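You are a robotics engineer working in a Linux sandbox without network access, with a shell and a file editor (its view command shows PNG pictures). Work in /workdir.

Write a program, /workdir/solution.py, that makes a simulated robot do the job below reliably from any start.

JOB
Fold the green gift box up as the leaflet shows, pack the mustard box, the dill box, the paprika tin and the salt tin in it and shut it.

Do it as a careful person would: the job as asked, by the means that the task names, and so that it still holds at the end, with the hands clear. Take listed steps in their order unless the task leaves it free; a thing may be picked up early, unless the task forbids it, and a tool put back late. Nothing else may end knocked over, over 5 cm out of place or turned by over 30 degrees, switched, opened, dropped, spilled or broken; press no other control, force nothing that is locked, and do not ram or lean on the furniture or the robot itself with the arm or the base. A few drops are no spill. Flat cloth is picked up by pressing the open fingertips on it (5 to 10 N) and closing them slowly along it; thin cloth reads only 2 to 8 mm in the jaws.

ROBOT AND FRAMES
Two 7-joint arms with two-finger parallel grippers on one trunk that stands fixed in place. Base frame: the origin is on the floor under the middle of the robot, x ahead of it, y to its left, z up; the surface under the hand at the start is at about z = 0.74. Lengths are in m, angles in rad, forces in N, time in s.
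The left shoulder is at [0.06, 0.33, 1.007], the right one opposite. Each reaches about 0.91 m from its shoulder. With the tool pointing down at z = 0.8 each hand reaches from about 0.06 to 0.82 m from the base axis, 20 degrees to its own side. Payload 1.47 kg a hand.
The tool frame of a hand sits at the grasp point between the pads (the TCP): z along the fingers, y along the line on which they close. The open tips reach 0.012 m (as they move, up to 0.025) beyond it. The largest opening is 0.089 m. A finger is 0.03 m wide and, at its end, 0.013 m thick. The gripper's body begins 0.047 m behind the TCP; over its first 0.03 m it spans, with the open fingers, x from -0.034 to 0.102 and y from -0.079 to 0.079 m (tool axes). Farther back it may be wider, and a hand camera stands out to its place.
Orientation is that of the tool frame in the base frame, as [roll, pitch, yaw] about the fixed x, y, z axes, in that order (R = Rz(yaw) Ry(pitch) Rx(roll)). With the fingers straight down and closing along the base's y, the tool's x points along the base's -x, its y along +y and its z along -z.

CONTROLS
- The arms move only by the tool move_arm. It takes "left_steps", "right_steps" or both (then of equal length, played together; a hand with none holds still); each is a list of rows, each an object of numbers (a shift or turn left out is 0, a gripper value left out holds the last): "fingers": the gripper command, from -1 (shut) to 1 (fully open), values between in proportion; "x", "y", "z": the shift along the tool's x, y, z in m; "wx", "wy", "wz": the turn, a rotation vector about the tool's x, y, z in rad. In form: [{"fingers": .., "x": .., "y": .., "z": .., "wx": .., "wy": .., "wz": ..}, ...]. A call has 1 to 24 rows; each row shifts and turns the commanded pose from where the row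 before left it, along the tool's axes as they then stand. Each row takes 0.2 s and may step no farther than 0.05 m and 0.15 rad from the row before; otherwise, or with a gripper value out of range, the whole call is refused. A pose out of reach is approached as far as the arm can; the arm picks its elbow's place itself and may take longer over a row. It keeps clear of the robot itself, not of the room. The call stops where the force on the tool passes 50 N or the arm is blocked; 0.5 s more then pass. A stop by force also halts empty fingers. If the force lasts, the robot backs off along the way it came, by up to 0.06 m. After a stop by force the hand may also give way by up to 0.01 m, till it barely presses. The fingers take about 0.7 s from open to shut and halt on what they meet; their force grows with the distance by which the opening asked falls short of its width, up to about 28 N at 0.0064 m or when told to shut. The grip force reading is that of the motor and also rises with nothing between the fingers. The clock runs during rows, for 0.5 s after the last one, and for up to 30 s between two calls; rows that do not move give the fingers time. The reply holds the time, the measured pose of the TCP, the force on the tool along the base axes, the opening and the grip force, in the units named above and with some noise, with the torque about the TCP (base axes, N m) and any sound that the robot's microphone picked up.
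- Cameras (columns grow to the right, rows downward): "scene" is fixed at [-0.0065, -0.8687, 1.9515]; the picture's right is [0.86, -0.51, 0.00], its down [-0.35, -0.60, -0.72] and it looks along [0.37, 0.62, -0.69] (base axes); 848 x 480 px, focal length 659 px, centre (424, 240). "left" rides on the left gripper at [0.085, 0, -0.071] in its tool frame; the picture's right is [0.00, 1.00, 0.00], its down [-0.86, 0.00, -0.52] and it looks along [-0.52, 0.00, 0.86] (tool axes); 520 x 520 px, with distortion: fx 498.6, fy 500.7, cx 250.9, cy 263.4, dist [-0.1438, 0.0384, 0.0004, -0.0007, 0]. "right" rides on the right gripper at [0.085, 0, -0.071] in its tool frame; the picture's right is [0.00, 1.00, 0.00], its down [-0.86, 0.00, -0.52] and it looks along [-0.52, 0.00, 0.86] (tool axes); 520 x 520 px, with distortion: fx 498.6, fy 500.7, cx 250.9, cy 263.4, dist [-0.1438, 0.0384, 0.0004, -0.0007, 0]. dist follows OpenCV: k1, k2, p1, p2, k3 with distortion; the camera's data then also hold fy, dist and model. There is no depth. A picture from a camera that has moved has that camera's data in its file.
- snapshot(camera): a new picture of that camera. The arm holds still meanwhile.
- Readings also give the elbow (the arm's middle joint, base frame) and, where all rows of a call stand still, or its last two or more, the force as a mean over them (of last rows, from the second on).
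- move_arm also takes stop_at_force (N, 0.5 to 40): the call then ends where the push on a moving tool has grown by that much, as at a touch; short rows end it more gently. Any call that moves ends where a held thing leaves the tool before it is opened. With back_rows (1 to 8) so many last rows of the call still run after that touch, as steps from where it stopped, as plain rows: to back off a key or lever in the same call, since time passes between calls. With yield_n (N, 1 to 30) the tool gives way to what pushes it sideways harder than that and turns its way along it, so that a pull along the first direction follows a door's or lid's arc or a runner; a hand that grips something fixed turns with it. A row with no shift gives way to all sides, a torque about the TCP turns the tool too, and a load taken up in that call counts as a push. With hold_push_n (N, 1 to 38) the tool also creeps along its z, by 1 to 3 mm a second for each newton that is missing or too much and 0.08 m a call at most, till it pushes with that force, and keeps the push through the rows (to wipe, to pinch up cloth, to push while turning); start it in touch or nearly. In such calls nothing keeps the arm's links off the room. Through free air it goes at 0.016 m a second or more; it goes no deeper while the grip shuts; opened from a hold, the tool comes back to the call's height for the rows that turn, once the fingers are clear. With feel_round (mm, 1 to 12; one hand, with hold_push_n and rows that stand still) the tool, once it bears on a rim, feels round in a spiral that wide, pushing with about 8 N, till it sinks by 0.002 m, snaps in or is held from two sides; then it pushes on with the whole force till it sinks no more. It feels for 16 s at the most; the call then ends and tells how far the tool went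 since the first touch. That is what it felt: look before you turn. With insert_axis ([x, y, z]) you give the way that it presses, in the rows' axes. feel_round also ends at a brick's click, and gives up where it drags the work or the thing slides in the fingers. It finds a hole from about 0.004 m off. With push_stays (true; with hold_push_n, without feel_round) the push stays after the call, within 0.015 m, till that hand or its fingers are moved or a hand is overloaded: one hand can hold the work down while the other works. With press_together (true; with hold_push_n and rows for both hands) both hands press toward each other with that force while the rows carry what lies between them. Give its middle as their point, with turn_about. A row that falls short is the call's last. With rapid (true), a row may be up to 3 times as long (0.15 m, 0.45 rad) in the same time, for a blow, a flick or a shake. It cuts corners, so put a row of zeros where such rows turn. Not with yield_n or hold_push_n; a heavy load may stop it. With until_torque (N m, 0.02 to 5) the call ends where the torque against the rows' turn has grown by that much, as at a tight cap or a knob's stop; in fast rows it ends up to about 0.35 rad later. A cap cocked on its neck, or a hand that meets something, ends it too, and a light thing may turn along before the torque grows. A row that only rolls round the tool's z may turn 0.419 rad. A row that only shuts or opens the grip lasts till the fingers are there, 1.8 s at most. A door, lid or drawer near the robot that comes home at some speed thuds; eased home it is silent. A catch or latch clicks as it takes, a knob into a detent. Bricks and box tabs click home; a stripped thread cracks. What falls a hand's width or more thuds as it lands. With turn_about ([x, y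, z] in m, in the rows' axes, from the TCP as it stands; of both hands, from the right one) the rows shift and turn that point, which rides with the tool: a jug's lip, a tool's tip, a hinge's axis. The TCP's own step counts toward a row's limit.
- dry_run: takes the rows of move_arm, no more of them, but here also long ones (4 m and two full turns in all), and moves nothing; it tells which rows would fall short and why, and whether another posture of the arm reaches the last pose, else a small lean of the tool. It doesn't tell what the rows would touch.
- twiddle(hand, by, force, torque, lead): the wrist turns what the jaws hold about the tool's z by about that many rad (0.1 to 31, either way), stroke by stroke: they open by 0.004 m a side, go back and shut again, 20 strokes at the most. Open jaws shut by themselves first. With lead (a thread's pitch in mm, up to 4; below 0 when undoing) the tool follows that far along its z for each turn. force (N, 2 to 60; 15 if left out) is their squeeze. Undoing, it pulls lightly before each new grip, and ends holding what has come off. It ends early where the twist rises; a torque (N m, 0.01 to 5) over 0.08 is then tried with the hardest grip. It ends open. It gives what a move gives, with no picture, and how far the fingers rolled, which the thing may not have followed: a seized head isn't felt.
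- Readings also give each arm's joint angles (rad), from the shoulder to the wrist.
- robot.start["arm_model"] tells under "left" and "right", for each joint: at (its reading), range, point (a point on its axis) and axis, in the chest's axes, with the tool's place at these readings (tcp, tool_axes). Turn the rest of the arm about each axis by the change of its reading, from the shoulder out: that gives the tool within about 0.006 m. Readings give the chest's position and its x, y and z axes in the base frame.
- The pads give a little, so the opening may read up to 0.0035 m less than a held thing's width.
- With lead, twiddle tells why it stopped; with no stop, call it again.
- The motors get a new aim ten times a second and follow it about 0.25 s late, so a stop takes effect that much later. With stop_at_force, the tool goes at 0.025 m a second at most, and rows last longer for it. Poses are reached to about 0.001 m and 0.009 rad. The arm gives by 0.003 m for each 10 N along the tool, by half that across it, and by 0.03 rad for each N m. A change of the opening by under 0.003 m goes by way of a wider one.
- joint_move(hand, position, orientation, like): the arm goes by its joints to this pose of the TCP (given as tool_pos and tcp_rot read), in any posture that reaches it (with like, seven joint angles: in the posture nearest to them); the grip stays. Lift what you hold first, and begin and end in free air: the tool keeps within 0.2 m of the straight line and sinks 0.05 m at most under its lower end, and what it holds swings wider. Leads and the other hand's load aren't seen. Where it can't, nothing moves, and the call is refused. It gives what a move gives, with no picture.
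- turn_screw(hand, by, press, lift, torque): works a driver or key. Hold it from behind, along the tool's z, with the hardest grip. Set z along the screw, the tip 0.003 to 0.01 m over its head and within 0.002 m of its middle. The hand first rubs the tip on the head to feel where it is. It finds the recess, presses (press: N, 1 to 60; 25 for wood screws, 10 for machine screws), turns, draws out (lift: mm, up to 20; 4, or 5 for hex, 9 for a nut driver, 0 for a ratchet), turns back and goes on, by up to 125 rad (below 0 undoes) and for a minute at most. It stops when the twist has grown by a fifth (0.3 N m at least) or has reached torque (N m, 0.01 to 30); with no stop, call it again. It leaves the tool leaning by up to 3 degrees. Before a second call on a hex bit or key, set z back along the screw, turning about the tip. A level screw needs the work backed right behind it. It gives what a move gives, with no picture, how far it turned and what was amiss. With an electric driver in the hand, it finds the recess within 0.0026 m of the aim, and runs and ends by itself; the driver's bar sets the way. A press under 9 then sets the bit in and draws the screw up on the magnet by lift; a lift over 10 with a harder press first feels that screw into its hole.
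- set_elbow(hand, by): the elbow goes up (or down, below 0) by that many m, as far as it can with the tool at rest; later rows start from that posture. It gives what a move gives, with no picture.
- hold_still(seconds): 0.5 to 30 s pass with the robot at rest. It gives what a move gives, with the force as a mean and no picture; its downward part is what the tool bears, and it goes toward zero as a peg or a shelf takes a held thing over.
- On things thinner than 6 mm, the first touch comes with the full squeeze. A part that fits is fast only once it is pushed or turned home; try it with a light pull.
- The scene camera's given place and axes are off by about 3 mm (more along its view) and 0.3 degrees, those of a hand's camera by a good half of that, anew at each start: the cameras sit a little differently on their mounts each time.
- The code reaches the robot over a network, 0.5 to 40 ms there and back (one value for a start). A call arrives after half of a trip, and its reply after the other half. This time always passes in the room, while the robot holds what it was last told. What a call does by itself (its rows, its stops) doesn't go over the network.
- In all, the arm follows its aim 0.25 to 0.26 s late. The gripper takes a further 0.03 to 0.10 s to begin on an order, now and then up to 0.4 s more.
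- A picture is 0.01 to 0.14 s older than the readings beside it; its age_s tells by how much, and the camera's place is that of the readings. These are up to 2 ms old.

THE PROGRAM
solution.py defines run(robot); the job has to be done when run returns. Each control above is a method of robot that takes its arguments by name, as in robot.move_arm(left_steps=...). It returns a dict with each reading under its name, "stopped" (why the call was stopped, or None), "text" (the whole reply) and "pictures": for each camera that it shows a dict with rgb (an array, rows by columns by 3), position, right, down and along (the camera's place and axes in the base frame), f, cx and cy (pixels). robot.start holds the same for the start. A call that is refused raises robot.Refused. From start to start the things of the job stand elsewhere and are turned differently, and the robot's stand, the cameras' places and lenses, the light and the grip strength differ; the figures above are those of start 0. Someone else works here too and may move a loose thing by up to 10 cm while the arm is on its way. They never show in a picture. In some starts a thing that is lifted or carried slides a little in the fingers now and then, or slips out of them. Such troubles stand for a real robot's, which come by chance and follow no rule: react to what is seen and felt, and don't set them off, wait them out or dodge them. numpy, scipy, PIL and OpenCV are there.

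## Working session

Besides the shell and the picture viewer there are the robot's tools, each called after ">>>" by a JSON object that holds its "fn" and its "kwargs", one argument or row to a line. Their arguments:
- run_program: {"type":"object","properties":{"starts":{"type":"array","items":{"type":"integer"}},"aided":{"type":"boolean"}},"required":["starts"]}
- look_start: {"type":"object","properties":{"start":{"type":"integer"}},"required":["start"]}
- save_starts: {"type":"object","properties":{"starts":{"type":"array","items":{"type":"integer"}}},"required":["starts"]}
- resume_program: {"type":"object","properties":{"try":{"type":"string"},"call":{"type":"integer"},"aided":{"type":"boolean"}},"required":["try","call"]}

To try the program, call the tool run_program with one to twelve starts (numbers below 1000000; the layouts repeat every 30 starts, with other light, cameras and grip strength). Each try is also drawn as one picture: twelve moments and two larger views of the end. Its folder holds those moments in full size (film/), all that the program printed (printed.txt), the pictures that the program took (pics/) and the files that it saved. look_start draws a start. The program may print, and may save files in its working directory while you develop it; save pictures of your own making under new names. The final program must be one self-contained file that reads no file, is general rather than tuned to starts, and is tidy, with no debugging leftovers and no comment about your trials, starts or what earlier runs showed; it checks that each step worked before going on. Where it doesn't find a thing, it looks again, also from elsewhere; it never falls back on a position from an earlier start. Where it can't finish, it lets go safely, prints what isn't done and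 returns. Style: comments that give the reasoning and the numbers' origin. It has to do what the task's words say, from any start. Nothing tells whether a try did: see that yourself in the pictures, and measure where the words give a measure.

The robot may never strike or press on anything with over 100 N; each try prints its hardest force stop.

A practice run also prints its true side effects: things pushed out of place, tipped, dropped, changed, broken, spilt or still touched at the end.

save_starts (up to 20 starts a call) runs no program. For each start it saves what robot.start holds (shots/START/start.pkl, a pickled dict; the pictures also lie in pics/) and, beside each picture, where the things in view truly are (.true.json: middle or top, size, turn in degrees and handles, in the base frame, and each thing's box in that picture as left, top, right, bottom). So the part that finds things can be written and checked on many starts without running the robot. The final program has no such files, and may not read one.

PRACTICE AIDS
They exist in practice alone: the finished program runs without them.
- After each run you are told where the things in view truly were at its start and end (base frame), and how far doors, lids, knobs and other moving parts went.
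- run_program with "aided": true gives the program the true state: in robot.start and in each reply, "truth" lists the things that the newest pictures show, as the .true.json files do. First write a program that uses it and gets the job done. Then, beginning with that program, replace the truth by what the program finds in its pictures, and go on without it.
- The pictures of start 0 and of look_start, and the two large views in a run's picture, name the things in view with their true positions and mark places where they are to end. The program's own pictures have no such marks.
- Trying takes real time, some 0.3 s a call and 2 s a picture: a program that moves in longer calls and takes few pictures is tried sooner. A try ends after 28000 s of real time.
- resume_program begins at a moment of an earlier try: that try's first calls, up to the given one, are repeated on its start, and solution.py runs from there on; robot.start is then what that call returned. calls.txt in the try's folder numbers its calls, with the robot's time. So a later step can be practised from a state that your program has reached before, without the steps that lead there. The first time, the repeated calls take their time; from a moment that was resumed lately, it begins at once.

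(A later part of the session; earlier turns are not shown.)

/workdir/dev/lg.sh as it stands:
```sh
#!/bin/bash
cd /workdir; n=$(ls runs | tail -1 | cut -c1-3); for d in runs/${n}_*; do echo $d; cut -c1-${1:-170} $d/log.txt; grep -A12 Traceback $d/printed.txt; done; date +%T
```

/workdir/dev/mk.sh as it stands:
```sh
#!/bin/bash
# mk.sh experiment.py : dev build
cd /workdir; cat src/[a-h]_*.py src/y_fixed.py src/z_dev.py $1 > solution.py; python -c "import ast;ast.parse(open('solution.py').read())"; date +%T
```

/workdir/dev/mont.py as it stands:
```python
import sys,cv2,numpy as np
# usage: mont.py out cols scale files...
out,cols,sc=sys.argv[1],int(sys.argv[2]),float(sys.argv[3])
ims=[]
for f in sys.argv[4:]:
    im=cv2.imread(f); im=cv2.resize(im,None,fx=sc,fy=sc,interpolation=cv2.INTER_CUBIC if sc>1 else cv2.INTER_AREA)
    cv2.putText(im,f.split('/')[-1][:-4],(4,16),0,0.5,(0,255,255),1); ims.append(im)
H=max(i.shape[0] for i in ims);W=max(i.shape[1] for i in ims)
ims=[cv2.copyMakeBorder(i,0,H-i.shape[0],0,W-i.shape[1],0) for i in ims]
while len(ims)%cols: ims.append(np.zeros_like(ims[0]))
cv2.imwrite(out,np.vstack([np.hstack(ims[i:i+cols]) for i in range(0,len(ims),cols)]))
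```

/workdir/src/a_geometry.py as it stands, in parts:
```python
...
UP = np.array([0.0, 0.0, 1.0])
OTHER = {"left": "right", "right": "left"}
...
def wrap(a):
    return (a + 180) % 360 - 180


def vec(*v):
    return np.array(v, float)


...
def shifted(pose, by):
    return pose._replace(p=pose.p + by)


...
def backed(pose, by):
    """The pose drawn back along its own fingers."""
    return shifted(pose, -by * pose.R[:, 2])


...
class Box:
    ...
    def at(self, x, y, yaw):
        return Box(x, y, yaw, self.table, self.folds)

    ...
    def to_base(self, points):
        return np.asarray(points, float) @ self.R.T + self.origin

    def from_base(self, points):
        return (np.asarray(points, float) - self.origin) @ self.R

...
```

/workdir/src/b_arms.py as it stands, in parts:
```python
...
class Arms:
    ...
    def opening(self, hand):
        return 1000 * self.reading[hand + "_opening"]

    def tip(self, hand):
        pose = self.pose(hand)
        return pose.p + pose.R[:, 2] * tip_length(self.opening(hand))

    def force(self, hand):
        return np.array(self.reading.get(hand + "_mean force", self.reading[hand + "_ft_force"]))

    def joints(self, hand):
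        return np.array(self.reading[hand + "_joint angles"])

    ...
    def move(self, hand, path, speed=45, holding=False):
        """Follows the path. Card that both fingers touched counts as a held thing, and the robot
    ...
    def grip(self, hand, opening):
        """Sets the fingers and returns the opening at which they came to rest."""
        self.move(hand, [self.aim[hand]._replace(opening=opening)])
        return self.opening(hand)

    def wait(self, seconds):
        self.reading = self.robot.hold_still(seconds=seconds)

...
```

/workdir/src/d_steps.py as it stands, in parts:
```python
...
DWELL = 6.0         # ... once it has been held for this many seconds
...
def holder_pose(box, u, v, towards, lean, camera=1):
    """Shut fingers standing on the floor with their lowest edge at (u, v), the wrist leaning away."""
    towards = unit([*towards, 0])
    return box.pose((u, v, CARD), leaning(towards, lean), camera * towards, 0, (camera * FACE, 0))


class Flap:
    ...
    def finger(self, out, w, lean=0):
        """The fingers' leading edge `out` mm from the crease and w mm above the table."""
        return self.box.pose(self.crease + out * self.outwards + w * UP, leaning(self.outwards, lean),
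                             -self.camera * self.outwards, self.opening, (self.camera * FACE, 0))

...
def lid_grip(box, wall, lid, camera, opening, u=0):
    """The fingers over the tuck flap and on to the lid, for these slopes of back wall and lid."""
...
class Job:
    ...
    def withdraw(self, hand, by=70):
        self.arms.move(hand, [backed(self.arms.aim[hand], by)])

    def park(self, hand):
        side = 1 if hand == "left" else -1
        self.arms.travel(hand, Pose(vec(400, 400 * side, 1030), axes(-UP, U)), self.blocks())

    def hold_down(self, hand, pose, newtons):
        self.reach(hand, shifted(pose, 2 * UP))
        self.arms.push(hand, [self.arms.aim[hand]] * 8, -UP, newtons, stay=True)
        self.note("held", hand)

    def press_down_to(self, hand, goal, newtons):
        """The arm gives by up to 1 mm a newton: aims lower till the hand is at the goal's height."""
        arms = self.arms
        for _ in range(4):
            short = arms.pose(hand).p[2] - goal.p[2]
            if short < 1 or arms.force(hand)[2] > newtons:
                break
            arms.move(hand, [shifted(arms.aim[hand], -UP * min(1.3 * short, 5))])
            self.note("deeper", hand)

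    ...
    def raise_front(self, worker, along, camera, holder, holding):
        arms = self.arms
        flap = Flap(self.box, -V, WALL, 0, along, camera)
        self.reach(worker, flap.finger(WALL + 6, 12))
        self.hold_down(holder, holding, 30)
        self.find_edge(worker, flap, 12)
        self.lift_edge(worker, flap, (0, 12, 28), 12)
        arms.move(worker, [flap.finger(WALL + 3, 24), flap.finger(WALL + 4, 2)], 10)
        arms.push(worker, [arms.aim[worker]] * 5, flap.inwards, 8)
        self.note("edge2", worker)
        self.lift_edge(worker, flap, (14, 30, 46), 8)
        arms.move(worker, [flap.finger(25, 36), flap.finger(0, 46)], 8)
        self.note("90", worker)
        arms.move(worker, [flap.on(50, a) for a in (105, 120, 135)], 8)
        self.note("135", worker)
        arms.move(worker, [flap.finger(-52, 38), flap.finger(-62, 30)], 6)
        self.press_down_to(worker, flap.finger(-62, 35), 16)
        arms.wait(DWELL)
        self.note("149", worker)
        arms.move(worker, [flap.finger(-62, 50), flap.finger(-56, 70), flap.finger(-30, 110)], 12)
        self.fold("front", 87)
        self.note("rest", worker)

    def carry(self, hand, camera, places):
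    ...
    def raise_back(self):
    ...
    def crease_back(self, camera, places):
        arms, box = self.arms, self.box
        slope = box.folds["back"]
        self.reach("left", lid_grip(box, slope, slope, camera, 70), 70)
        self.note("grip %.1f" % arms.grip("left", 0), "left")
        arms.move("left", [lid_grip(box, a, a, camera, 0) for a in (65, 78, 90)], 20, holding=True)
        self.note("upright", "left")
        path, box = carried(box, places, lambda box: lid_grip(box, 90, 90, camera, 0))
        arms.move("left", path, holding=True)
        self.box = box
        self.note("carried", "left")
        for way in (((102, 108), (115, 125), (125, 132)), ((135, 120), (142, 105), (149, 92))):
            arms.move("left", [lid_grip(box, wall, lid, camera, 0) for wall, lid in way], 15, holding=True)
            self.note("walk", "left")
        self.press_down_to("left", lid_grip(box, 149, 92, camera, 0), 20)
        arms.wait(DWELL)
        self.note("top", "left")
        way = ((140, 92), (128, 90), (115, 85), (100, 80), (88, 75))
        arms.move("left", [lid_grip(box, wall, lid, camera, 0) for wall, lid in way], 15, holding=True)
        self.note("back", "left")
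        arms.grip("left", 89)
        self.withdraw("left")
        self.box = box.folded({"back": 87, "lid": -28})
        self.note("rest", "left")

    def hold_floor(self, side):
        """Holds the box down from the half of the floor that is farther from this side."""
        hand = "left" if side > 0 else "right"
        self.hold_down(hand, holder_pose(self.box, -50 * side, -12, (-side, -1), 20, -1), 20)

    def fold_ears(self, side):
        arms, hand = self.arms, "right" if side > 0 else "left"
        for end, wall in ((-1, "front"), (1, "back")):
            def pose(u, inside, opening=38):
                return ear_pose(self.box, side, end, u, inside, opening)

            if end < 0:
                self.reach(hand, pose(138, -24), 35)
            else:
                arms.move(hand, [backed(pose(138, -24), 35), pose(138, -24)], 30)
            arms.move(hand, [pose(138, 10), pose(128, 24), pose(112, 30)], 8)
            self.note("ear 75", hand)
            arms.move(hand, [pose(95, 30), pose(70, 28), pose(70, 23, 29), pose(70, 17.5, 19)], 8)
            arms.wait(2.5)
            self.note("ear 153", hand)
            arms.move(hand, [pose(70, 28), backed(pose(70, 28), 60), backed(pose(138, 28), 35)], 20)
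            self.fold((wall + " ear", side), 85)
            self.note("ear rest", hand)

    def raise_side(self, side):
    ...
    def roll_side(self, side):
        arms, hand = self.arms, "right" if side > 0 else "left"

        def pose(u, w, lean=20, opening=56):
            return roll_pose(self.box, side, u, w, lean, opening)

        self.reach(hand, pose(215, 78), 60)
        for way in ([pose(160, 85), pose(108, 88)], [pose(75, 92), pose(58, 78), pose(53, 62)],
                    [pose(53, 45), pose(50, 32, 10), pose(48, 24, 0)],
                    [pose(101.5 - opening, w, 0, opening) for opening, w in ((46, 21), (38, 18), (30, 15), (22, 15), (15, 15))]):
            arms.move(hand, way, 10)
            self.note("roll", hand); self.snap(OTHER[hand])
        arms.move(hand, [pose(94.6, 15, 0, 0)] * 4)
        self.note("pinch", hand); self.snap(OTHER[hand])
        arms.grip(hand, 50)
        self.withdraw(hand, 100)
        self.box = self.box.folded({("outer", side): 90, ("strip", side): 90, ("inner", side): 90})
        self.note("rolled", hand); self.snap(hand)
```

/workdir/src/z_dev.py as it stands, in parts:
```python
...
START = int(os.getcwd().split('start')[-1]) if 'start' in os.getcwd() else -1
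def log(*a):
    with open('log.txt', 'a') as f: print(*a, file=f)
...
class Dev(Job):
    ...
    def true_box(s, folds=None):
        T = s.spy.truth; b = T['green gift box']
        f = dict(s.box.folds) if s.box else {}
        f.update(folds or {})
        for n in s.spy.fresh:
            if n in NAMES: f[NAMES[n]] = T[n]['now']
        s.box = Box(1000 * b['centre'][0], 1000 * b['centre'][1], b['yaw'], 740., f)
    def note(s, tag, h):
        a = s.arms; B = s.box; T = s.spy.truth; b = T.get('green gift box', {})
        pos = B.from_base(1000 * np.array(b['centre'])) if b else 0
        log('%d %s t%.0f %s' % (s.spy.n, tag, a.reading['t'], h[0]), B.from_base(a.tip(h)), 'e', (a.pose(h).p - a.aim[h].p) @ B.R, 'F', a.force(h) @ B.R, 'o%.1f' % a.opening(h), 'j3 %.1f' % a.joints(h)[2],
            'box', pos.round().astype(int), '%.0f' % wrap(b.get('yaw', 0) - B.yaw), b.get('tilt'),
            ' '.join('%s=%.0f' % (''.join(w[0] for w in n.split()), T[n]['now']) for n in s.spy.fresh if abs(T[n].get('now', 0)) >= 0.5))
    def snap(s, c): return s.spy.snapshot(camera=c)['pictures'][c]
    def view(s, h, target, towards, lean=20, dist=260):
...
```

```bash
cd /workdir
sed -i 's/pose(138, -24)/pose(138, -46)/g' src/d_steps.py
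cat > dev/x4.py <<'E'
def experiment(j):
    j.true_box({'front':87,'back':81,'lid':-28}); j.arms.unsure.add('right')
    j.fold_ears(-1); j.snap('left'); j.withdraw('right', 100); j.park('right'); j.true_box()
    j.hold_floor(1); j.fold_ears(1); j.snap('right')
    j.raise_side(1); j.snap('right'); j.roll_side(1)
E
sed -i 's/self.note("roll", hand); self.snap(OTHER\[hand\])/self.note("roll", hand); self.snap(hand)/; s/self.note("pinch", hand); self.snap(OTHER\[hand\])/self.note("pinch", hand)/' src/d_steps.py
python - <<'E'
p='/workdir/src/z_dev.py'; s=open(p).read()
s=s.replace("""' '.join('%s=%.0f' % (''.join(w[0] for w in n.split()), T[n]['now']) for n in s.spy.fresh if abs(T[n].get('now', 0)) >= 0.5))""","s.changes())")
s=s.replace("    def snap(s, c)","""    def changes(s):
        T = s.spy.truth; out = []; seen = s.__dict__.setdefault('seen', {})
        for n in T:
            if 'now' in T[n] and abs(T[n]['now'] - seen.get(n, 0)) >= 0.9:
                seen[n] = T[n]['now']; out.append('%s=%.0f' % (''.join(w[0] for w in n.split()), seen[n]))
        return ' '.join(out)
    def snap(s, c)""")
s=s.replace("""log('%d %s t%.0f %s' % (s.spy.n, tag, a.reading['t'], h[0]), B.from_base(a.tip(h)), 'e', (a.pose(h).p - a.aim[h].p) @ B.R, 'F', a.force(h) @ B.R, 'o%.1f' % a.opening(h), 'j3 %.1f' % a.joints(h)[2],
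            'box', pos.round().astype(int), '%.0f' % wrap(b.get('yaw', 0) - B.yaw), b.get('tilt'),""","""I = lambda v: ','.join('%.0f' % (x + 1e-9) for x in v).replace('-0,', '0,')
        log('%d %s %s' % (s.spy.n, tag, h[0]), I(B.from_base(a.tip(h))), 'e', I((a.pose(h).p - a.aim[h].p) @ B.R), 'F', I(a.force(h) @ B.R), 'o%.0f' % a.opening(h),
            'box', I([*pos[:2], wrap(b.get('yaw', 0) - B.yaw), b.get('tilt')]),""")
open(p,'w').write(s)
E
dev/mk.sh dev/x4.py
```

```text
11:50:05
```

>>> {"fn": "resume_program", "kwargs": {
  "try": "018_start16",
  "call": 67,
  "aided": true
}}

```text
start 16: the program ran to its end; ended at 271 s after 57 calls; force stops 0; side effects: gift box is still touched; picture: runs/019_start16/film.png
truly, at the start (base frame, m): green gift box middle [0.526, 0.138, 0.741], turned 35.0 degrees; mustard box middle [0.627, -0.094, 0.753], turned -41.0 degrees; green gift box inside top [0.524, 0.141, 0.743], turned 35.0 degrees; dill box middle [0.66, -0.232, 0.753], turned -41.0 degrees; paprika tin middle [0.713, -0.178, 0.753], turned -50.0 degrees; salt tin middle [0.574, -0.148, 0.753], turned -50.0 degrees; green gift box left back ear middle [0.379, 0.138, 0.741], turned to 0.0 degrees (shut 90.0, open 0.0); green gift box back wall middle [0.476, 0.209, 0.741], turned to -0.0 degrees (shut 90.0, open 0.0); green gift box left outer wall middle [0.421, 0.063, 0.741], turned to -0.0 degrees (shut 90.0, open 0.0); green gift box left lid wing middle [0.337, 0.216, 0.741], turned to -0.0 degrees (shut 90.0, open 0.0); green gift box lid middle [0.426, 0.279, 0.741], turned to -0.0 degrees (shut 90.0, open 0.0); green gift box left wall top middle [0.393, 0.044, 0.741], turned to -0.0 degrees (shut 90.0, open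 0.0); green gift box left inner wall middle [0.366, 0.024, 0.741], turned to -0.0 degrees (shut 90.0, open 0.0); green gift box left front ear middle [0.478, -0.001, 0.741], turned to -0.0 degrees (shut 90.0, open 0.0); green gift box front wall middle [0.576, 0.067, 0.741], turned to 0.0 degrees (shut 90.0, open 0.0); green gift box right back ear middle [0.574, 0.277, 0.741], turned to 0.0 degrees (shut 90.0, open 0.0)
truly, at the end (base frame, m): green gift box middle [0.546, 0.264, 0.741], turned -90.0 degrees; mustard box middle [0.627, -0.094, 0.753], turned -41.0 degrees; green gift box inside top [0.55, 0.264, 0.743], turned -90.0 degrees; dill box middle [0.66, -0.232, 0.753], turned -41.0 degrees; paprika tin middle [0.713, -0.178, 0.753], turned -50.0 degrees; salt tin middle [0.574, -0.148, 0.753], turned -50.0 degrees; green gift box left front ear middle [0.511, 0.36, 0.774], turned to 87.5 degrees (shut 90.0, open 0.0); green gift box left back ear middle [0.583, 0.36, 0.774], turned to 87.2 degrees (shut 90.0, open 0.0); green gift box front wall middle [0.485, 0.264, 0.771], turned to 80.9 degrees (shut 90.0, open 0.0); green gift box right inner wall middle [0.545, 0.152, 0.811], turned to 63.5 degrees (shut 90.0, open 0.0); green gift box back wall middle [0.608, 0.263, 0.772], turned to 80.9 degrees (shut 90.0, open 0.0); green gift box left outer wall middle [0.547, 0.393, 0.742], turned to 0.1 degrees (shut 90.0, open 0.0); green gift box right wall top middle [0.545, 0.126, 0.792], turned to 35.0 degrees (shut 90.0, open 0.0); green gift box right outer wall middle [0.545, 0.146, 0.765], turned to 50.3 degrees (shut 90.0, open 0.0); green gift box left wall top middle [0.548, 0.427, 0.742], turned to 0.2 degrees (shut 90.0, open 0.0); green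 gift box right back ear middle [0.582, 0.167, 0.774], turned to 85.1 degrees (shut 90.0, open 0.0)
truly, parts that move: green gift box left back ear turns from 90 (shut) to 0 (open) degrees: 0 at the start, -27.8 to 154.1 on the way, 87.2 at the end; green gift box back wall turns from 90 (shut) to 0 (open) degrees: -0 at the start, -0 to 148.2 on the way, 80.9 at the end; green gift box left outer wall turns from 90 (shut) to 0 (open) degrees: -0 at the start, -0.1 to 0.3 on the way, 0.1 at the end; green gift box left lid wing turns from 90 (shut) to 0 (open) degrees: -0 at the start, -0 to -0 on the way, -0 at the end; green gift box lid turns from 90 (shut) to 0 (open) degrees: -0 at the start, -58.7 to 14.1 on the way, -29.3 at the end; green gift box left wall top turns from 90 (shut) to 0 (open) degrees: -0 at the start, -0 to 0.2 on the way, 0.2 at the end; green gift box left inner wall turns from 90 (shut) to 0 (open) degrees: -0 at the start, -0 to -0 on the way, -0 at the end; green gift box left front ear turns from 90 (shut) to 0 (open) degrees: -0 at the start, -38.1 to 154.2 on the way, 87.5 at the end
```

```bash
cd /workdir && dev/lg.sh 170
```

```text
runs/019_start16
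3 ear 75 l -111,-45,21 e 1,0,-1 F -1,-1,0 o38 box 0,2,-1,0 fw=92 bw=80 rfe=-18 rbe=-11 l=-26 lfe=78 lbe=-11
5 ear 153 l -68,-48,21 e 1,0,-0 F 0,0,-0 o19 box 0,2,-1,0 fw=87 lfe=154
6 ear rest l -168,-47,39 e 1,0,0 F 0,0,-1 o38 box 0,2,-1,0 fw=79 lfe=88
8 ear 75 l -113,45,21 e -1,0,-1 F -1,1,0 o38 box 0,2,-1,0 bw=91 lbe=78
10 ear 153 l -70,50,22 e 0,2,0 F 0,3,0 o19 box -1,1,0,0 lbe=154
11 ear rest l -169,48,38 e 0,1,-0 F 0,0,-0 o38 box -1,1,0,0 bw=81 lbe=87
18 held l -40,0,7 e 0,0,18 F 0,-6,18 o0 box 0,2,0,0 l=-28
21 ear 75 r 111,-46,22 e 0,-1,-0 F 1,0,-0 o38 box 0,2,0,0 fw=90 rfe=76
23 ear 153 r 70,-49,22 e 0,0,-0 F -1,0,-0 o20 box 0,2,0,0 fw=86 rfe=152
24 ear rest r 168,-48,39 e 0,0,0 F -1,0,-0 o38 box 0,2,0,0 fw=79 rfe=86
26 ear 75 r 113,46,22 e 1,0,-0 F 1,1,2 o38 box -1,3,0,0 bw=90 rbe=76
28 ear 153 r 71,50,23 e 1,1,1 F -1,3,1 o20 box 0,2,0,0 rbe=150
29 ear rest r 170,48,39 e 1,0,1 F 0,0,1 o38 box 0,2,-1,0 bw=82 rbe=85
34 table r 253,0,0 e 0,0,0 F 0,1,-0 o46 box 0,2,-1,0 l=-29
35 edge r 245,0,0 e 3,0,0 F 3,-1,1 o46 box 0,2,-1,0 
36 tilt r 244,1,9 e 3,0,0 F 3,1,0 o46 box 0,3,0,0 row=4 rwt=3 riw=3
37 over r 244,-4,3 e 4,0,0 F 4,1,-1 o46 box -1,3,0,0 
38 lean r 221,-5,17 e 1,0,0 F 1,0,-1 o46 box -1,3,0,0 row=10 rwt=8 riw=7
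39 under r 210,1,19 e 0,0,0 F 1,1,0 o46 box -1,3,0,0 row=13
40 top r 101,0,88 e 0,0,-1 F 1,1,1 o46 box -1,3,0,0 row=89 rfe=89 rbe=89 rwt=7 riw=6
41 rest r 234,-1,85 e 0,-1,-1 F 0,0,1 o46 box -1,3,0,0 rfe=86 rwt=1 riw=1
45 roll r 134,-22,77 e 0,0,-1 F 1,0,-0 o56 box -1,3,0,0 bw=80 rfe=89 rwt=3
47 roll r 80,-21,54 e 0,1,1 F 1,1,3 o57 box -1,3,0,0 row=93 rfe=105 rbe=108 rwt=71 riw=14
49 roll r 74,-23,26 e -2,-1,2 F -1,0,3 o58 box -1,3,0,0 bw=80 row=90 rfe=94 rbe=94 rwt=66 riw=66
51 roll r 85,-23,27 e -8,-1,11 F -8,2,10 o34 box -1,3,0,0 rfe=89 rbe=89 rwt=62 riw=106
53 pinch r 94,-22,21 e -1,0,7 F -4,0,12 o9 box -1,3,0,0 fw=80 bw=81 rwt=60 riw=120
55 rolled r 94,-22,116 e 0,0,-2 F 0,0,0 o50 box -1,3,0,0 row=50 rfe=86 rwt=35 riw=64
12:00:24
```

```bash
cd /workdir && ls runs/019_start16/pics/*right.png; python dev/mont.py dev/m.png 3 0.8 $(ls runs/019_start16/pics/*right.png | tail -6)
```

```text
runs/019_start16/pics/126_right.png
runs/019_start16/pics/139_right.png
runs/019_start16/pics/144_right.png
runs/019_start16/pics/146_right.png
runs/019_start16/pics/148_right.png
runs/019_start16/pics/150_right.png
runs/019_start16/pics/155_right.png
```

View /workdir/dev/m.png

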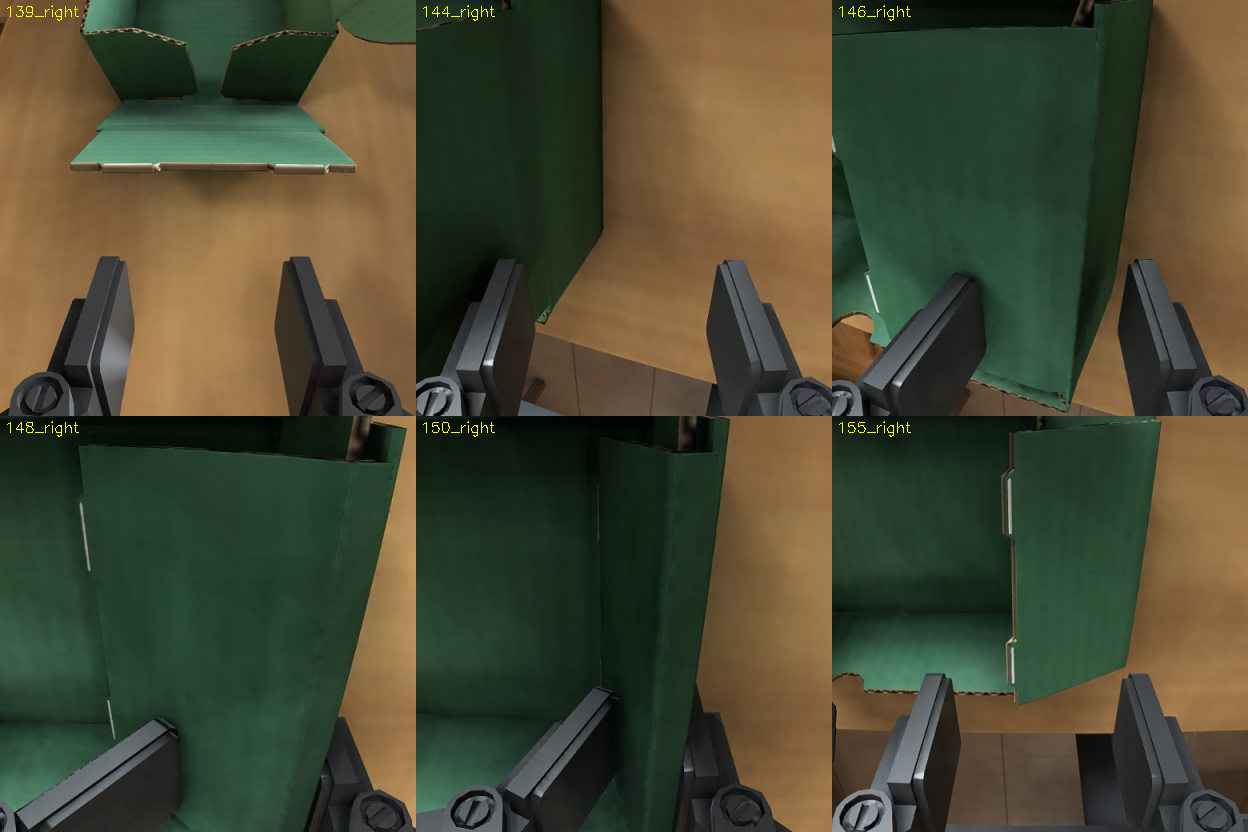

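```bash
cd /workdir
python - <<'E'
p='src/d_steps.py'; s=open(p).read()
a=s.index('        for way in ([pose(160, 85)'); b=s.index('        arms.grip(hand, 50)')
s=s[:a]+'''        arms.move(hand, [pose(160, 85), pose(108, 88), pose(75, 92), pose(58, 78), pose(53, 64)], 10)
        self.note("over", hand)
        way = [(53.5, 57, 17, 53), (54.5, 50, 14, 49), (57, 44, 10, 45), (61.5, 38, 7, 41), (66, 33, 3, 36), (72, 29, 0, 30),
               (77, 26, -2, 26), (82, 24, -4, 22), (86, 23, -5, 18), (90, 22, -6, 14)]
        poses = [pose(*place) for place in way + way[-1:]]
        # The fingers answer a row sooner than the arm does.
        poses = [p._replace(opening=q.opening) for p, q in zip(poses, poses[:1] + poses)]
        arms.move(hand, poses[:6], 15)
        self.note("down", hand); self.snap(hand)
        arms.move(hand, poses[6:], 15)
        self.note("in", hand); self.snap(hand)
        arms.grip(hand, 10)
        self.note("pinch 10", hand)
        arms.grip(hand, 0)
        self.note("pinch", hand); self.snap(hand)
'''+s[b:]
s=s.replace("pose(138, -46)","pose(138, -56)")
s=s.replace('''[pose(70, 28), backed(pose(70, 28), 60), backed(pose(138, 28), 35)], 20)''','''[pose(75, 20, 19), pose(112, 20, 19), backed(pose(138, 20, 19), 35)], 12)''')
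s=s.replace("flap.finger(-62, 30)], 6)","flap.finger(-62, 28)], 6)")
s=s.replace("flap.finger(-62, 35), 16)","flap.finger(-62, FW), 22)")
s=s.replace("((135, 120), (142, 105), (149, 92))","((135, 120), (142, 110), (BW, 100))")
s=s.replace('lid_grip(box, 149, 92, camera, 0), 20)','lid_grip(box, BW - 3, 100, camera, 0), BF)')
s=s.replace("way = ((140, 92), (128, 90), (115, 85), (100, 80), (88, 75))","way = ((140, 95), (128, 90), (115, 85), (100, 80), (92, 72))")
open(p,'w').write(s)
E
cat > dev/x2.py <<'E'
FW, BW, BF = (32, 159, 30) if START == 16 else (35, 150, 20)
def experiment(j):
    j.true_box()
    j.raise_front('right', 40, -1, 'left', holder_pose(j.box, -40, 35, (-0.5, 1), 25))
    j.withdraw('left', 100); j.park('left'); j.true_box()
    j.carry('right', 1, [vec(530, 120, 0)]); j.true_box()
    j.raise_back(); j.true_box()
    j.crease_back(1, [vec(530, 260, 0), vec(530, 260, -90)]); j.true_box()
    j.hold_floor(-1); j.fold_ears(-1); j.withdraw('right', 100); j.park('right'); j.true_box()
    j.hold_floor(1); j.fold_ears(1)
    j.raise_side(1); j.roll_side(1)
E
dev/mk.sh dev/x2.py; python dev/fake.py 16 | grep -v HANDS
```

```text
12:03:31
  J7 left t52 [ 0.5 -0.2 -0.   2.8  0.2  0.1  2.9]
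t 244.99999999999613
```

>>> {"fn": "run_program", "kwargs": {
  "starts": [16,46],
  "aided": true
}}

```text
start 16: the program ran to its end; ended at 279 s after 121 calls; force stops 0; side effects: gift box is still touched; picture: runs/020_start16/film.png
truly, at the start (base frame, m): green gift box middle [0.526, 0.138, 0.741], turned 35.0 degrees; mustard box middle [0.627, -0.094, 0.753], turned -41.0 degrees; green gift box inside top [0.524, 0.141, 0.743], turned 35.0 degrees; dill box middle [0.66, -0.232, 0.753], turned -41.0 degrees; paprika tin middle [0.713, -0.178, 0.753], turned -50.0 degrees; salt tin middle [0.574, -0.148, 0.753], turned -50.0 degrees; green gift box left back ear middle [0.379, 0.138, 0.741], turned to 0.0 degrees (shut 90.0, open 0.0); green gift box back wall middle [0.476, 0.209, 0.741], turned to -0.0 degrees (shut 90.0, open 0.0); green gift box left outer wall middle [0.421, 0.063, 0.741], turned to -0.0 degrees (shut 90.0, open 0.0); green gift box left lid wing middle [0.337, 0.216, 0.741], turned to -0.0 degrees (shut 90.0, open 0.0); green gift box lid middle [0.426, 0.279, 0.741], turned to -0.0 degrees (shut 90.0, open 0.0); green gift box left wall top middle [0.393, 0.044, 0.741], turned to -0.0 degrees (shut 90.0, open 0.0); green gift box left inner wall middle [0.366, 0.024, 0.741], turned to -0.0 degrees (shut 90.0, open 0.0); green gift box left front ear middle [0.478, -0.001, 0.741], turned to -0.0 degrees (shut 90.0, open 0.0); green gift box front wall middle [0.576, 0.067, 0.741], turned to 0.0 degrees (shut 90.0, open 0.0); green gift box right back ear middle [0.574, 0.277, 0.741], turned to 0.0 degrees (shut 90.0, open 0.0)
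truly, at the end (base frame, m): green gift box middle [0.533, 0.268, 0.741], turned -89.0 degrees; mustard box middle [0.627, -0.094, 0.753], turned -41.0 degrees; green gift box inside top [0.537, 0.268, 0.743], turned -89.0 degrees; dill box middle [0.66, -0.232, 0.753], turned -41.0 degrees; paprika tin middle [0.713, -0.178, 0.753], turned -50.0 degrees; salt tin middle [0.574, -0.148, 0.753], turned -50.0 degrees; green gift box left front ear middle [0.5, 0.363, 0.771], turned to 88.6 degrees (shut 90.0, open 0.0); green gift box front wall middle [0.477, 0.267, 0.772], turned to 90.1 degrees (shut 90.0, open 0.0); green gift box left back ear middle [0.567, 0.364, 0.774], turned to 88.9 degrees (shut 90.0, open 0.0); green gift box back wall middle [0.594, 0.269, 0.772], turned to 82.4 degrees (shut 90.0, open 0.0); green gift box right inner wall middle [0.535, 0.157, 0.81], turned to 63.6 degrees (shut 90.0, open 0.0); green gift box left outer wall middle [0.531, 0.397, 0.742], turned to 0.2 degrees (shut 90.0, open 0.0); green gift box right wall top middle [0.536, 0.131, 0.793], turned to 36.6 degrees (shut 90.0, open 0.0); green gift box right front ear middle [0.503, 0.171, 0.771], turned to 86.9 degrees (shut 90.0, open 0.0); green gift box left wall top middle [0.53, 0.431, 0.742], turned to 0.1 degrees (shut 90.0, open 0.0); green gift box right lid wing middle [0.629, 0.16, 0.849], turned to 0.0 degrees (shut 90.0, open 0.0)
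truly, parts that move: green gift box left back ear turns from 90 (shut) to 0 (open) degrees: 0 at the start, -30.1 to 155 on the way, 88.9 at the end; green gift box back wall turns from 90 (shut) to 0 (open) degrees: -0 at the start, -0 to 148.9 on the way, 82.4 at the end; green gift box left outer wall turns from 90 (shut) to 0 (open) degrees: -0 at the start, -0 to 0.8 on the way, 0.2 at the end; green gift box left lid wing turns from 90 (shut) to 0 (open) degrees: -0 at the start, -0 to 0.1 on the way, 0.1 at the end; green gift box lid turns from 90 (shut) to 0 (open) degrees: -0 at the start, -49 to 10.2 on the way, -24.4 at the end; green gift box left wall top turns from 90 (shut) to 0 (open) degrees: -0 at the start, -0.1 to 0.2 on the way, 0.1 at the end; green gift box left inner wall turns from 90 (shut) to 0 (open) degrees: -0 at the start, -0 to -0 on the way, -0 at the end; green gift box left front ear turns from 90 (shut) to 0 (open) degrees: -0 at the start, -63.5 to 156 on the way, 88.6 at the end

start 46: the program ran to its end; ended at 273 s after 115 calls; force stops 0; side effects: gift box is still touched; picture: runs/020_start46/film.png
truly, at the start (base frame, m): green gift box middle [0.526, 0.138, 0.741], turned 35.0 degrees; mustard box middle [0.627, -0.094, 0.753], turned -41.0 degrees; green gift box inside top [0.524, 0.141, 0.743], turned 35.0 degrees; dill box middle [0.66, -0.232, 0.753], turned -41.0 degrees; paprika tin middle [0.713, -0.178, 0.753], turned -50.0 degrees; salt tin middle [0.574, -0.148, 0.753], turned -50.0 degrees; green gift box left back ear middle [0.379, 0.138, 0.741], turned to 0.0 degrees (shut 90.0, open 0.0); green gift box left outer wall middle [0.421, 0.063, 0.741], turned to -0.0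 degrees (shut 90.0, open 0.0); green gift box back wall middle [0.476, 0.209, 0.741], turned to -0.0 degrees (shut 90.0, open 0.0); green gift box left wall top middle [0.393, 0.044, 0.741], turned to -0.0 degrees (shut 90.0, open 0.0); green gift box left lid wing middle [0.337, 0.216, 0.741], turned to -0.0 degrees (shut 90.0, open 0.0); green gift box left inner wall middle [0.366, 0.024, 0.741], turned to -0.0 degrees (shut 90.0, open 0.0); green gift box lid middle [0.426, 0.279, 0.741], turned to -0.0 degrees (shut 90.0, open 0.0); green gift box left front ear middle [0.478, -0.001, 0.741], turned to -0.0 degrees (shut 90.0, open 0.0); green gift box front wall middle [0.576, 0.067, 0.741], turned to 0.0 degrees (shut 90.0, open 0.0); green gift box right back ear middle [0.574, 0.277, 0.741], turned to 0.0 degrees (shut 90.0, open 0.0)
truly, at the end (base frame, m): green gift box middle [0.521, 0.269, 0.741], turned -85.0 degrees; mustard box middle [0.627, -0.094, 0.753], turned -41.0 degrees; green gift box inside top [0.525, 0.269, 0.743], turned -85.0 degrees; dill box middle [0.66, -0.232, 0.753], turned -41.0 degrees; paprika tin middle [0.713, -0.178, 0.753], turned -50.0 degrees; salt tin middle [0.574, -0.148, 0.753], turned -50.0 degrees; green gift box left front ear middle [0.477, 0.36, 0.774], turned to 89.3 degrees (shut 90.0, open 0.0); green gift box front wall middle [0.461, 0.263, 0.771], turned to 82.1 degrees (shut 90.0, open 0.0); green gift box left back ear middle [0.576, 0.369, 0.779], turned to 92.0 degrees (shut 90.0, open 0.0); green gift box left outer wall middle [0.509, 0.397, 0.742], turned to 0.3 degrees (shut 90.0, open 0.0); green gift box back wall middle [0.601, 0.277, 0.761], turned to 39.2 degrees (shut 90.0, open 0.0);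 green gift box right inner wall middle [0.536, 0.119, 0.823], turned to 15.1 degrees (shut 90.0, open 0.0); green gift box right front ear middle [0.495, 0.17, 0.774], turned to 88.1 degrees (shut 90.0, open 0.0); green gift box right wall top middle [0.535, 0.131, 0.792], turned to 5.1 degrees (shut 90.0, open 0.0); green gift box left wall top middle [0.506, 0.431, 0.742], turned to 0.2 degrees (shut 90.0, open 0.0); green gift box right outer wall middle [0.533, 0.152, 0.765], turned to 50.9 degrees (shut 90.0, open 0.0)
truly, parts that move: green gift box left back ear turns from 90 (shut) to 0 (open) degrees: 0 at the start, 0 to 162.7 on the way, 92 at the end; green gift box left outer wall turns from 90 (shut) to 0 (open) degrees: -0 at the start, -0 to 0.3 on the way, 0.3 at the end; green gift box back wall turns from 90 (shut) to 0 (open) degrees: -0 at the start, -0 to 115 on the way, 39.2 at the end; green gift box left wall top turns from 90 (shut) to 0 (open) degrees: -0 at the start, -0 to 0.3 on the way, 0.2 at the end; green gift box left lid wing turns from 90 (shut) to 0 (open) degrees: -0 at the start, -0 to 0.2 on the way, 0.1 at the end; green gift box left inner wall turns from 90 (shut) to 0 (open) degrees: -0 at the start, -0 to -0 on the way, -0 at the end; green gift box lid turns from 90 (shut) to 0 (open) degrees: -0 at the start, -0.1 to 19.3 on the way, 7.8 at the end; green gift box left front ear turns from 90 (shut) to 0 (open) degrees: -0 at the start, -32.5 to 157.2 on the way, 89.3 at the end
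```

```bash
cd /workdir && dev/lg.sh 170 | grep -vE " (held|table|edge2?|arc|tilt|over l|lean|under|carried|upright|ear 75|90|135) "
```

```text
runs/020_start16
21 deeper r 43,-8,35 e 2,2,12 F -2,-2,12 o0 box 3,0,2,0 lfe=-27 fw=147 rfe=-27
22 deeper r 43,-6,33 e 3,3,15 F -4,-1,16 o0 box 3,0,2,0 lfe=-34 fw=149 rfe=-34
23 deeper r 43,-5,30 e 2,5,13 F 0,1,12 o0 box 3,0,2,0 lfe=-48 fw=152 rfe=-48
24 149 r 43,-3,26 e 2,6,10 F 2,2,9 o0 box 3,0,2,0 lfe=-64 fw=156 rfe=-64
25 rest r 40,-39,111 e 0,2,1 F 0,0,-0 o0 box 3,0,2,0 lfe=-34 fw=92 rfe=-34
31 grip 2.7 r -1,-56,29 e 0,0,0 F 0,0,0 o3 box 0,0,0,0 fw=90
47 top l -1,50,185 e -1,0,1 F 0,1,-0 o46 box 2,1,0,0 bw=88 l=10 tf=3
48 rest l -2,269,146 e -1,-1,-1 F 0,0,0 o46 box 2,1,0,0 bw=36 l=1 tf=1
53 grip 2.7 l 0,183,93 e 0,0,-0 F 0,0,0 o3 box 0,0,0,0 tf=-0
56 walk l 0,-44,124 e 0,0,0 F 0,0,0 o3 box -1,-4,0,0 bw=123 l=8
57 walk l 0,-14,134 e 0,3,15 F -1,-7,25 o4 box -1,-4,0,0 lbe=-3 bw=139 l=-37 rbe=-3 tf=-2
58 deeper l 0,-14,133 e 0,3,19 F -1,-9,31 o3 box -1,-4,0,0 lbe=-8 bw=142 l=-40 rbe=-8 tf=-0
59 top l 0,-16,125 e 0,1,12 F -1,-7,23 o3 box -1,-4,0,0 lbe=-30 bw=149 l=-49 rbe=-30
60 back l -1,85,154 e 0,0,-0 F 1,1,-0 o3 box -2,2,0,1 lbe=-12 bw=91 l=-20 rbe=-12
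62 rest l -2,110,233 e -1,0,0 F 0,1,0 o89 box -1,1,0,0 bw=82
71 ear 153 l -70,-48,22 e 0,0,0 F 1,0,-0 o19 box -3,3,0,0 lfe=156 fw=86
72 ear rest l -169,-47,39 e 0,-1,0 F -1,0,0 o19 box -3,3,0,0 lfe=89
76 ear 153 l -71,50,23 e -1,2,1 F 0,3,0 o19 box -4,3,0,0 lbe=155 bw=91
78 ear rest l -168,47,39 e 1,1,1 F 0,0,-1 o18 box -7,0,3,0 lbe=89 bw=82
89 ear 153 r 71,-49,21 e 1,-1,-1 F 0,1,1 o19 box -1,2,0,0 fw=87 rfe=151
90 ear rest r 170,-46,39 e 1,0,0 F 0,0,0 o19 box -1,3,0,0 fw=90 rfe=87
94 ear 153 r 72,50,21 e 2,1,-1 F 0,4,0 o18 box 0,2,-1,0 rbe=153
96 ear rest r 169,46,39 e 0,0,0 F 0,0,0 o19 box 1,0,-3,0 bw=82 rbe=88
103 over r 243,-4,3 e 3,0,0 F 3,0,-0 o46 box 0,1,-3,0 
106 top r 101,-1,90 e 0,-1,0 F 0,-1,0 o46 box -1,2,-2,0 rbe=90 rfe=90 row=90 rwt=6 riw=5
107 rest r 233,0,87 e 0,0,0 F 0,1,0 o46 box -1,2,-2,0 rfe=87 rwt=1 riw=1
110 over r 78,-21,58 e -1,1,4 F 2,2,3 o57 box -1,2,-2,0 rfe=90 rwt=66 riw=15
111 down r 87,-23,31 e 0,-1,2 F -2,0,2 o37 box -1,2,-2,0 rwt=68 riw=82
113 in r 95,-22,24 e -1,0,1 F -4,2,-1 o15 box -1,2,-2,0 riw=112
115 pinch 10 r 95,-22,24 e -2,0,1 F -5,2,-1 o13 box -1,2,-3,0 rwt=67 riw=113
116 pinch r 95,-21,24 e -2,1,1 F -5,2,0 o12 box -1,3,-2,0 
119 rolled r 88,-20,125 e 1,1,0 F -1,0,-0 o50 box -1,3,-2,0 rfe=87 row=88 rwt=37 riw=64
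runs/020_start46
21 deeper r 42,-6,36 e 2,4,12 F -5,-4,11 o0 box 1,0,1,0 lfe=-26 fw=146 rfe=-26
22 149 r 43,-5,35 e 2,4,11 F -3,-2,10 o0 box 2,0,2,0 lfe=-32 fw=148 rfe=-32
23 rest r 39,-37,112 e 0,3,1 F 1,0,1 o0 box 2,0,2,0 lfe=-15 fw=87 rfe=-15
29 grip 2.8 r -1,-55,28 e -1,1,-1 F 0,0,-0 o3 box -1,2,0,0 fw=90
45 top l -1,48,181 e -1,-1,-3 F 1,1,0 o46 box 2,1,0,0 bw=89 l=10 tf=3
46 rest l -2,270,146 e -1,-1,-1 F 0,-1,0 o46 box 2,1,0,0 bw=37 l=1 tf=1
51 grip 2.7 l -1,183,96 e 0,0,0 F 0,0,-0 o3 box 0,0,0,0 l=-0 tf=-0
54 walk l -2,-42,126 e -2,1,2 F 0,-3,7 o3 box -2,-6,0,0 bw=115 l=19 tf=-2
55 walk l -1,-9,146 e -1,3,19 F -2,-8,28 o6 box -1,-5,0,0 bw=106 l=9 fw=86 tf=-13
56 top l 0,-9,145 e 0,3,18 F -2,-7,27 o6 box -1,-4,0,0 l=10
57 back l -2,84,154 e -1,0,-0 F 0,0,0 o3 box -3,-28,0,3 bw=60 l=9 tf=-0
59 rest l -2,111,232 e -1,1,-0 F 0,0,-0 o89 box -2,-29,0,0 bw=54
68 ear 153 l -71,-49,22 e 0,0,0 F -1,0,-1 o19 box -3,5,-2,0 lfe=157 fw=80
69 ear rest l -167,-46,39 e 1,0,0 F 1,-1,-0 o19 box -3,5,-2,0 lfe=90 fw=82
73 ear 153 l -70,49,23 e 0,0,1 F 0,-1,1 o18 box -2,7,-3,0 lbe=163 bw=37
74 ear rest l -170,48,38 e 0,1,-0 F -1,-1,-1 o18 box -2,7,-3,0 lbe=92
84 ear 153 r 70,-47,22 e 0,1,0 F 1,-2,0 o17 box 0,2,0,0 rfe=155
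85 ear rest r 168,-44,40 e 0,1,1 F 0,0,0 o19 box 1,3,1,0 fw=88 rfe=88
89 ear 153 r 69,49,23 e -1,0,1 F 1,0,3 o19 box -3,8,4,0 bw=38 rbe=148
90 ear rest r 169,47,40 e 0,1,1 F -1,0,0 o19 box -3,8,4,0 rbe=84
97 over r 241,-3,4 e 4,0,0 F 4,1,1 o46 box -3,8,4,0 
100 top r 100,-3,90 e -1,-2,1 F 2,-3,2 o47 box -5,13,8,0 bw=39 rbe=87 row=87 rwt=7
101 rest r 235,0,88 e 1,0,1 F 0,0,1 o46 box -5,13,8,0 rwt=1 riw=1
104 over r 76,-23,65 e -4,-1,10 F 1,-6,15 o56 box -5,13,8,0 rbe=89 rfe=89 row=89
105 down r 79,-22,56 e -8,-2,26 F 8,-17,36 o38 box -5,14,8,0 fw=85 rbe=94 rfe=145 row=94 rwt=4 riw=9
107 in r 83,-22,56 e -13,-1,33 F 3,-16,42 o31 box -5,14,8,0 
109 pinch 10 r 83,-22,56 e -13,-1,33 F 4,-16,44 o31 box -5,14,8,0 
110 pinch r 83,-21,56 e -13,-1,33 F 4,-16,44 o31 box -5,14,8,0 
113 rolled r 87,-21,122 e 1,1,-1 F 0,0,1 o50 box -6,14,8,0 fw=82 rbe=84 rfe=88 row=51 riw=15
12:16:01
```

```bash
cd /workdir
python - <<'E'
p='src/d_steps.py'; s=open(p).read()
a=s.index('        for way in (((102, 108)'); b=s.index('        self.note("back", "left")')
s=s[:a]+'''        def walk(way):
            arms.move("left", [shifted(lid_grip(box, wall, lid, camera, 0), box.R @ -V * ahead) for wall, lid, ahead in way], 15)
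            self.note("walk", "left")

        walk(((102, 108, 12), (115, 122, 20), (125, 130, 24), (133, 128, 26)))
        walk(((141, 115, 26), (150, 102, 26), (158, 95, 26)))
        box = box.at(*box.to_base(-26 * V)[:2], box.yaw)
        self.press_down_to("left", shifted(lid_grip(box, BW, 95, camera, 0), -4 * UP), 32)
        arms.wait(DWELL)
        self.note("top", "left")
        walk(((148, 95, 0), (135, 95, 0), (120, 90, 0), (105, 82, 0), (94, 72, 0)))
'''+s[b:]
s=s.replace('''        for _ in range(4):
            short = arms.pose(hand).p[2] - goal.p[2]
            if short < 1 or arms.force(hand)[2] > newtons:
                break
            arms.move(hand, [shifted(arms.aim[hand], -UP * min(1.3 * short, 5))])
            self.note("deeper", hand)''','''        for _ in range(12):
            short = arms.pose(hand).p[2] - goal.p[2]
            if short < 2:
                break
            spare = newtons - arms.force(hand)[2]
            lower = shifted(arms.aim[hand], -UP * np.clip(0.5 * spare, 0, min(short, 4)))
            arms.move(hand, [lower] * 3)
            self.note("deeper", hand)''')
s=s.replace("[pose(75, 20, 19), pose(112, 20, 19), backed(pose(138, 20, 19), 35)]","[pose(112, 17.5, 19), backed(pose(138, 17.5, 19), 35)]")
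s=s.replace("[self.arms.aim[hand]] * 8, -UP","[self.arms.aim[hand]] * 12, -UP")
s=s.replace("(-side, -1), 20, -1), 20)","(-side, -1), 20, -1), 28)")
open(p,'w').write(s)
p='src/z_dev.py'; s=open(p).read()
s=s.replace("'o%.0f' % a.opening(h),","'o%.0f' % a.opening(h), 'H%.0f' % a.force(OTHER[h])[2],")
open(p,'w').write(s)
E
cat > dev/x2.py <<'E'
FW, BW = (33, 159) if START == 16 else (34, 156)
def experiment(j):
    j.true_box()
    j.raise_front('right', 40, -1, 'left', holder_pose(j.box, -40, 35, (-0.5, 1), 25))
    j.withdraw('left', 100); j.park('left'); j.true_box()
    j.carry('right', 1, [vec(530, 120, 0)]); j.true_box()
    j.raise_back(); j.true_box()
    j.crease_back(1, [vec(550, 260, 0), vec(550, 260, -90)]); j.true_box()
    j.hold_floor(-1); j.true_box(); j.fold_ears(-1); j.withdraw('right', 100); j.park('right'); j.true_box()
    j.hold_floor(1); j.true_box(); j.fold_ears(1); j.true_box()
    j.raise_side(1); j.true_box(); j.roll_side(1)
E
dev/mk.sh dev/x2.py; python dev/fake.py 16 | grep -v HANDS
```

```text
12:17:19
  J7 left t52 [ 0.5 -0.2 -0.   2.8  0.2  0.1  2.9]
t 250.09999999999593
```

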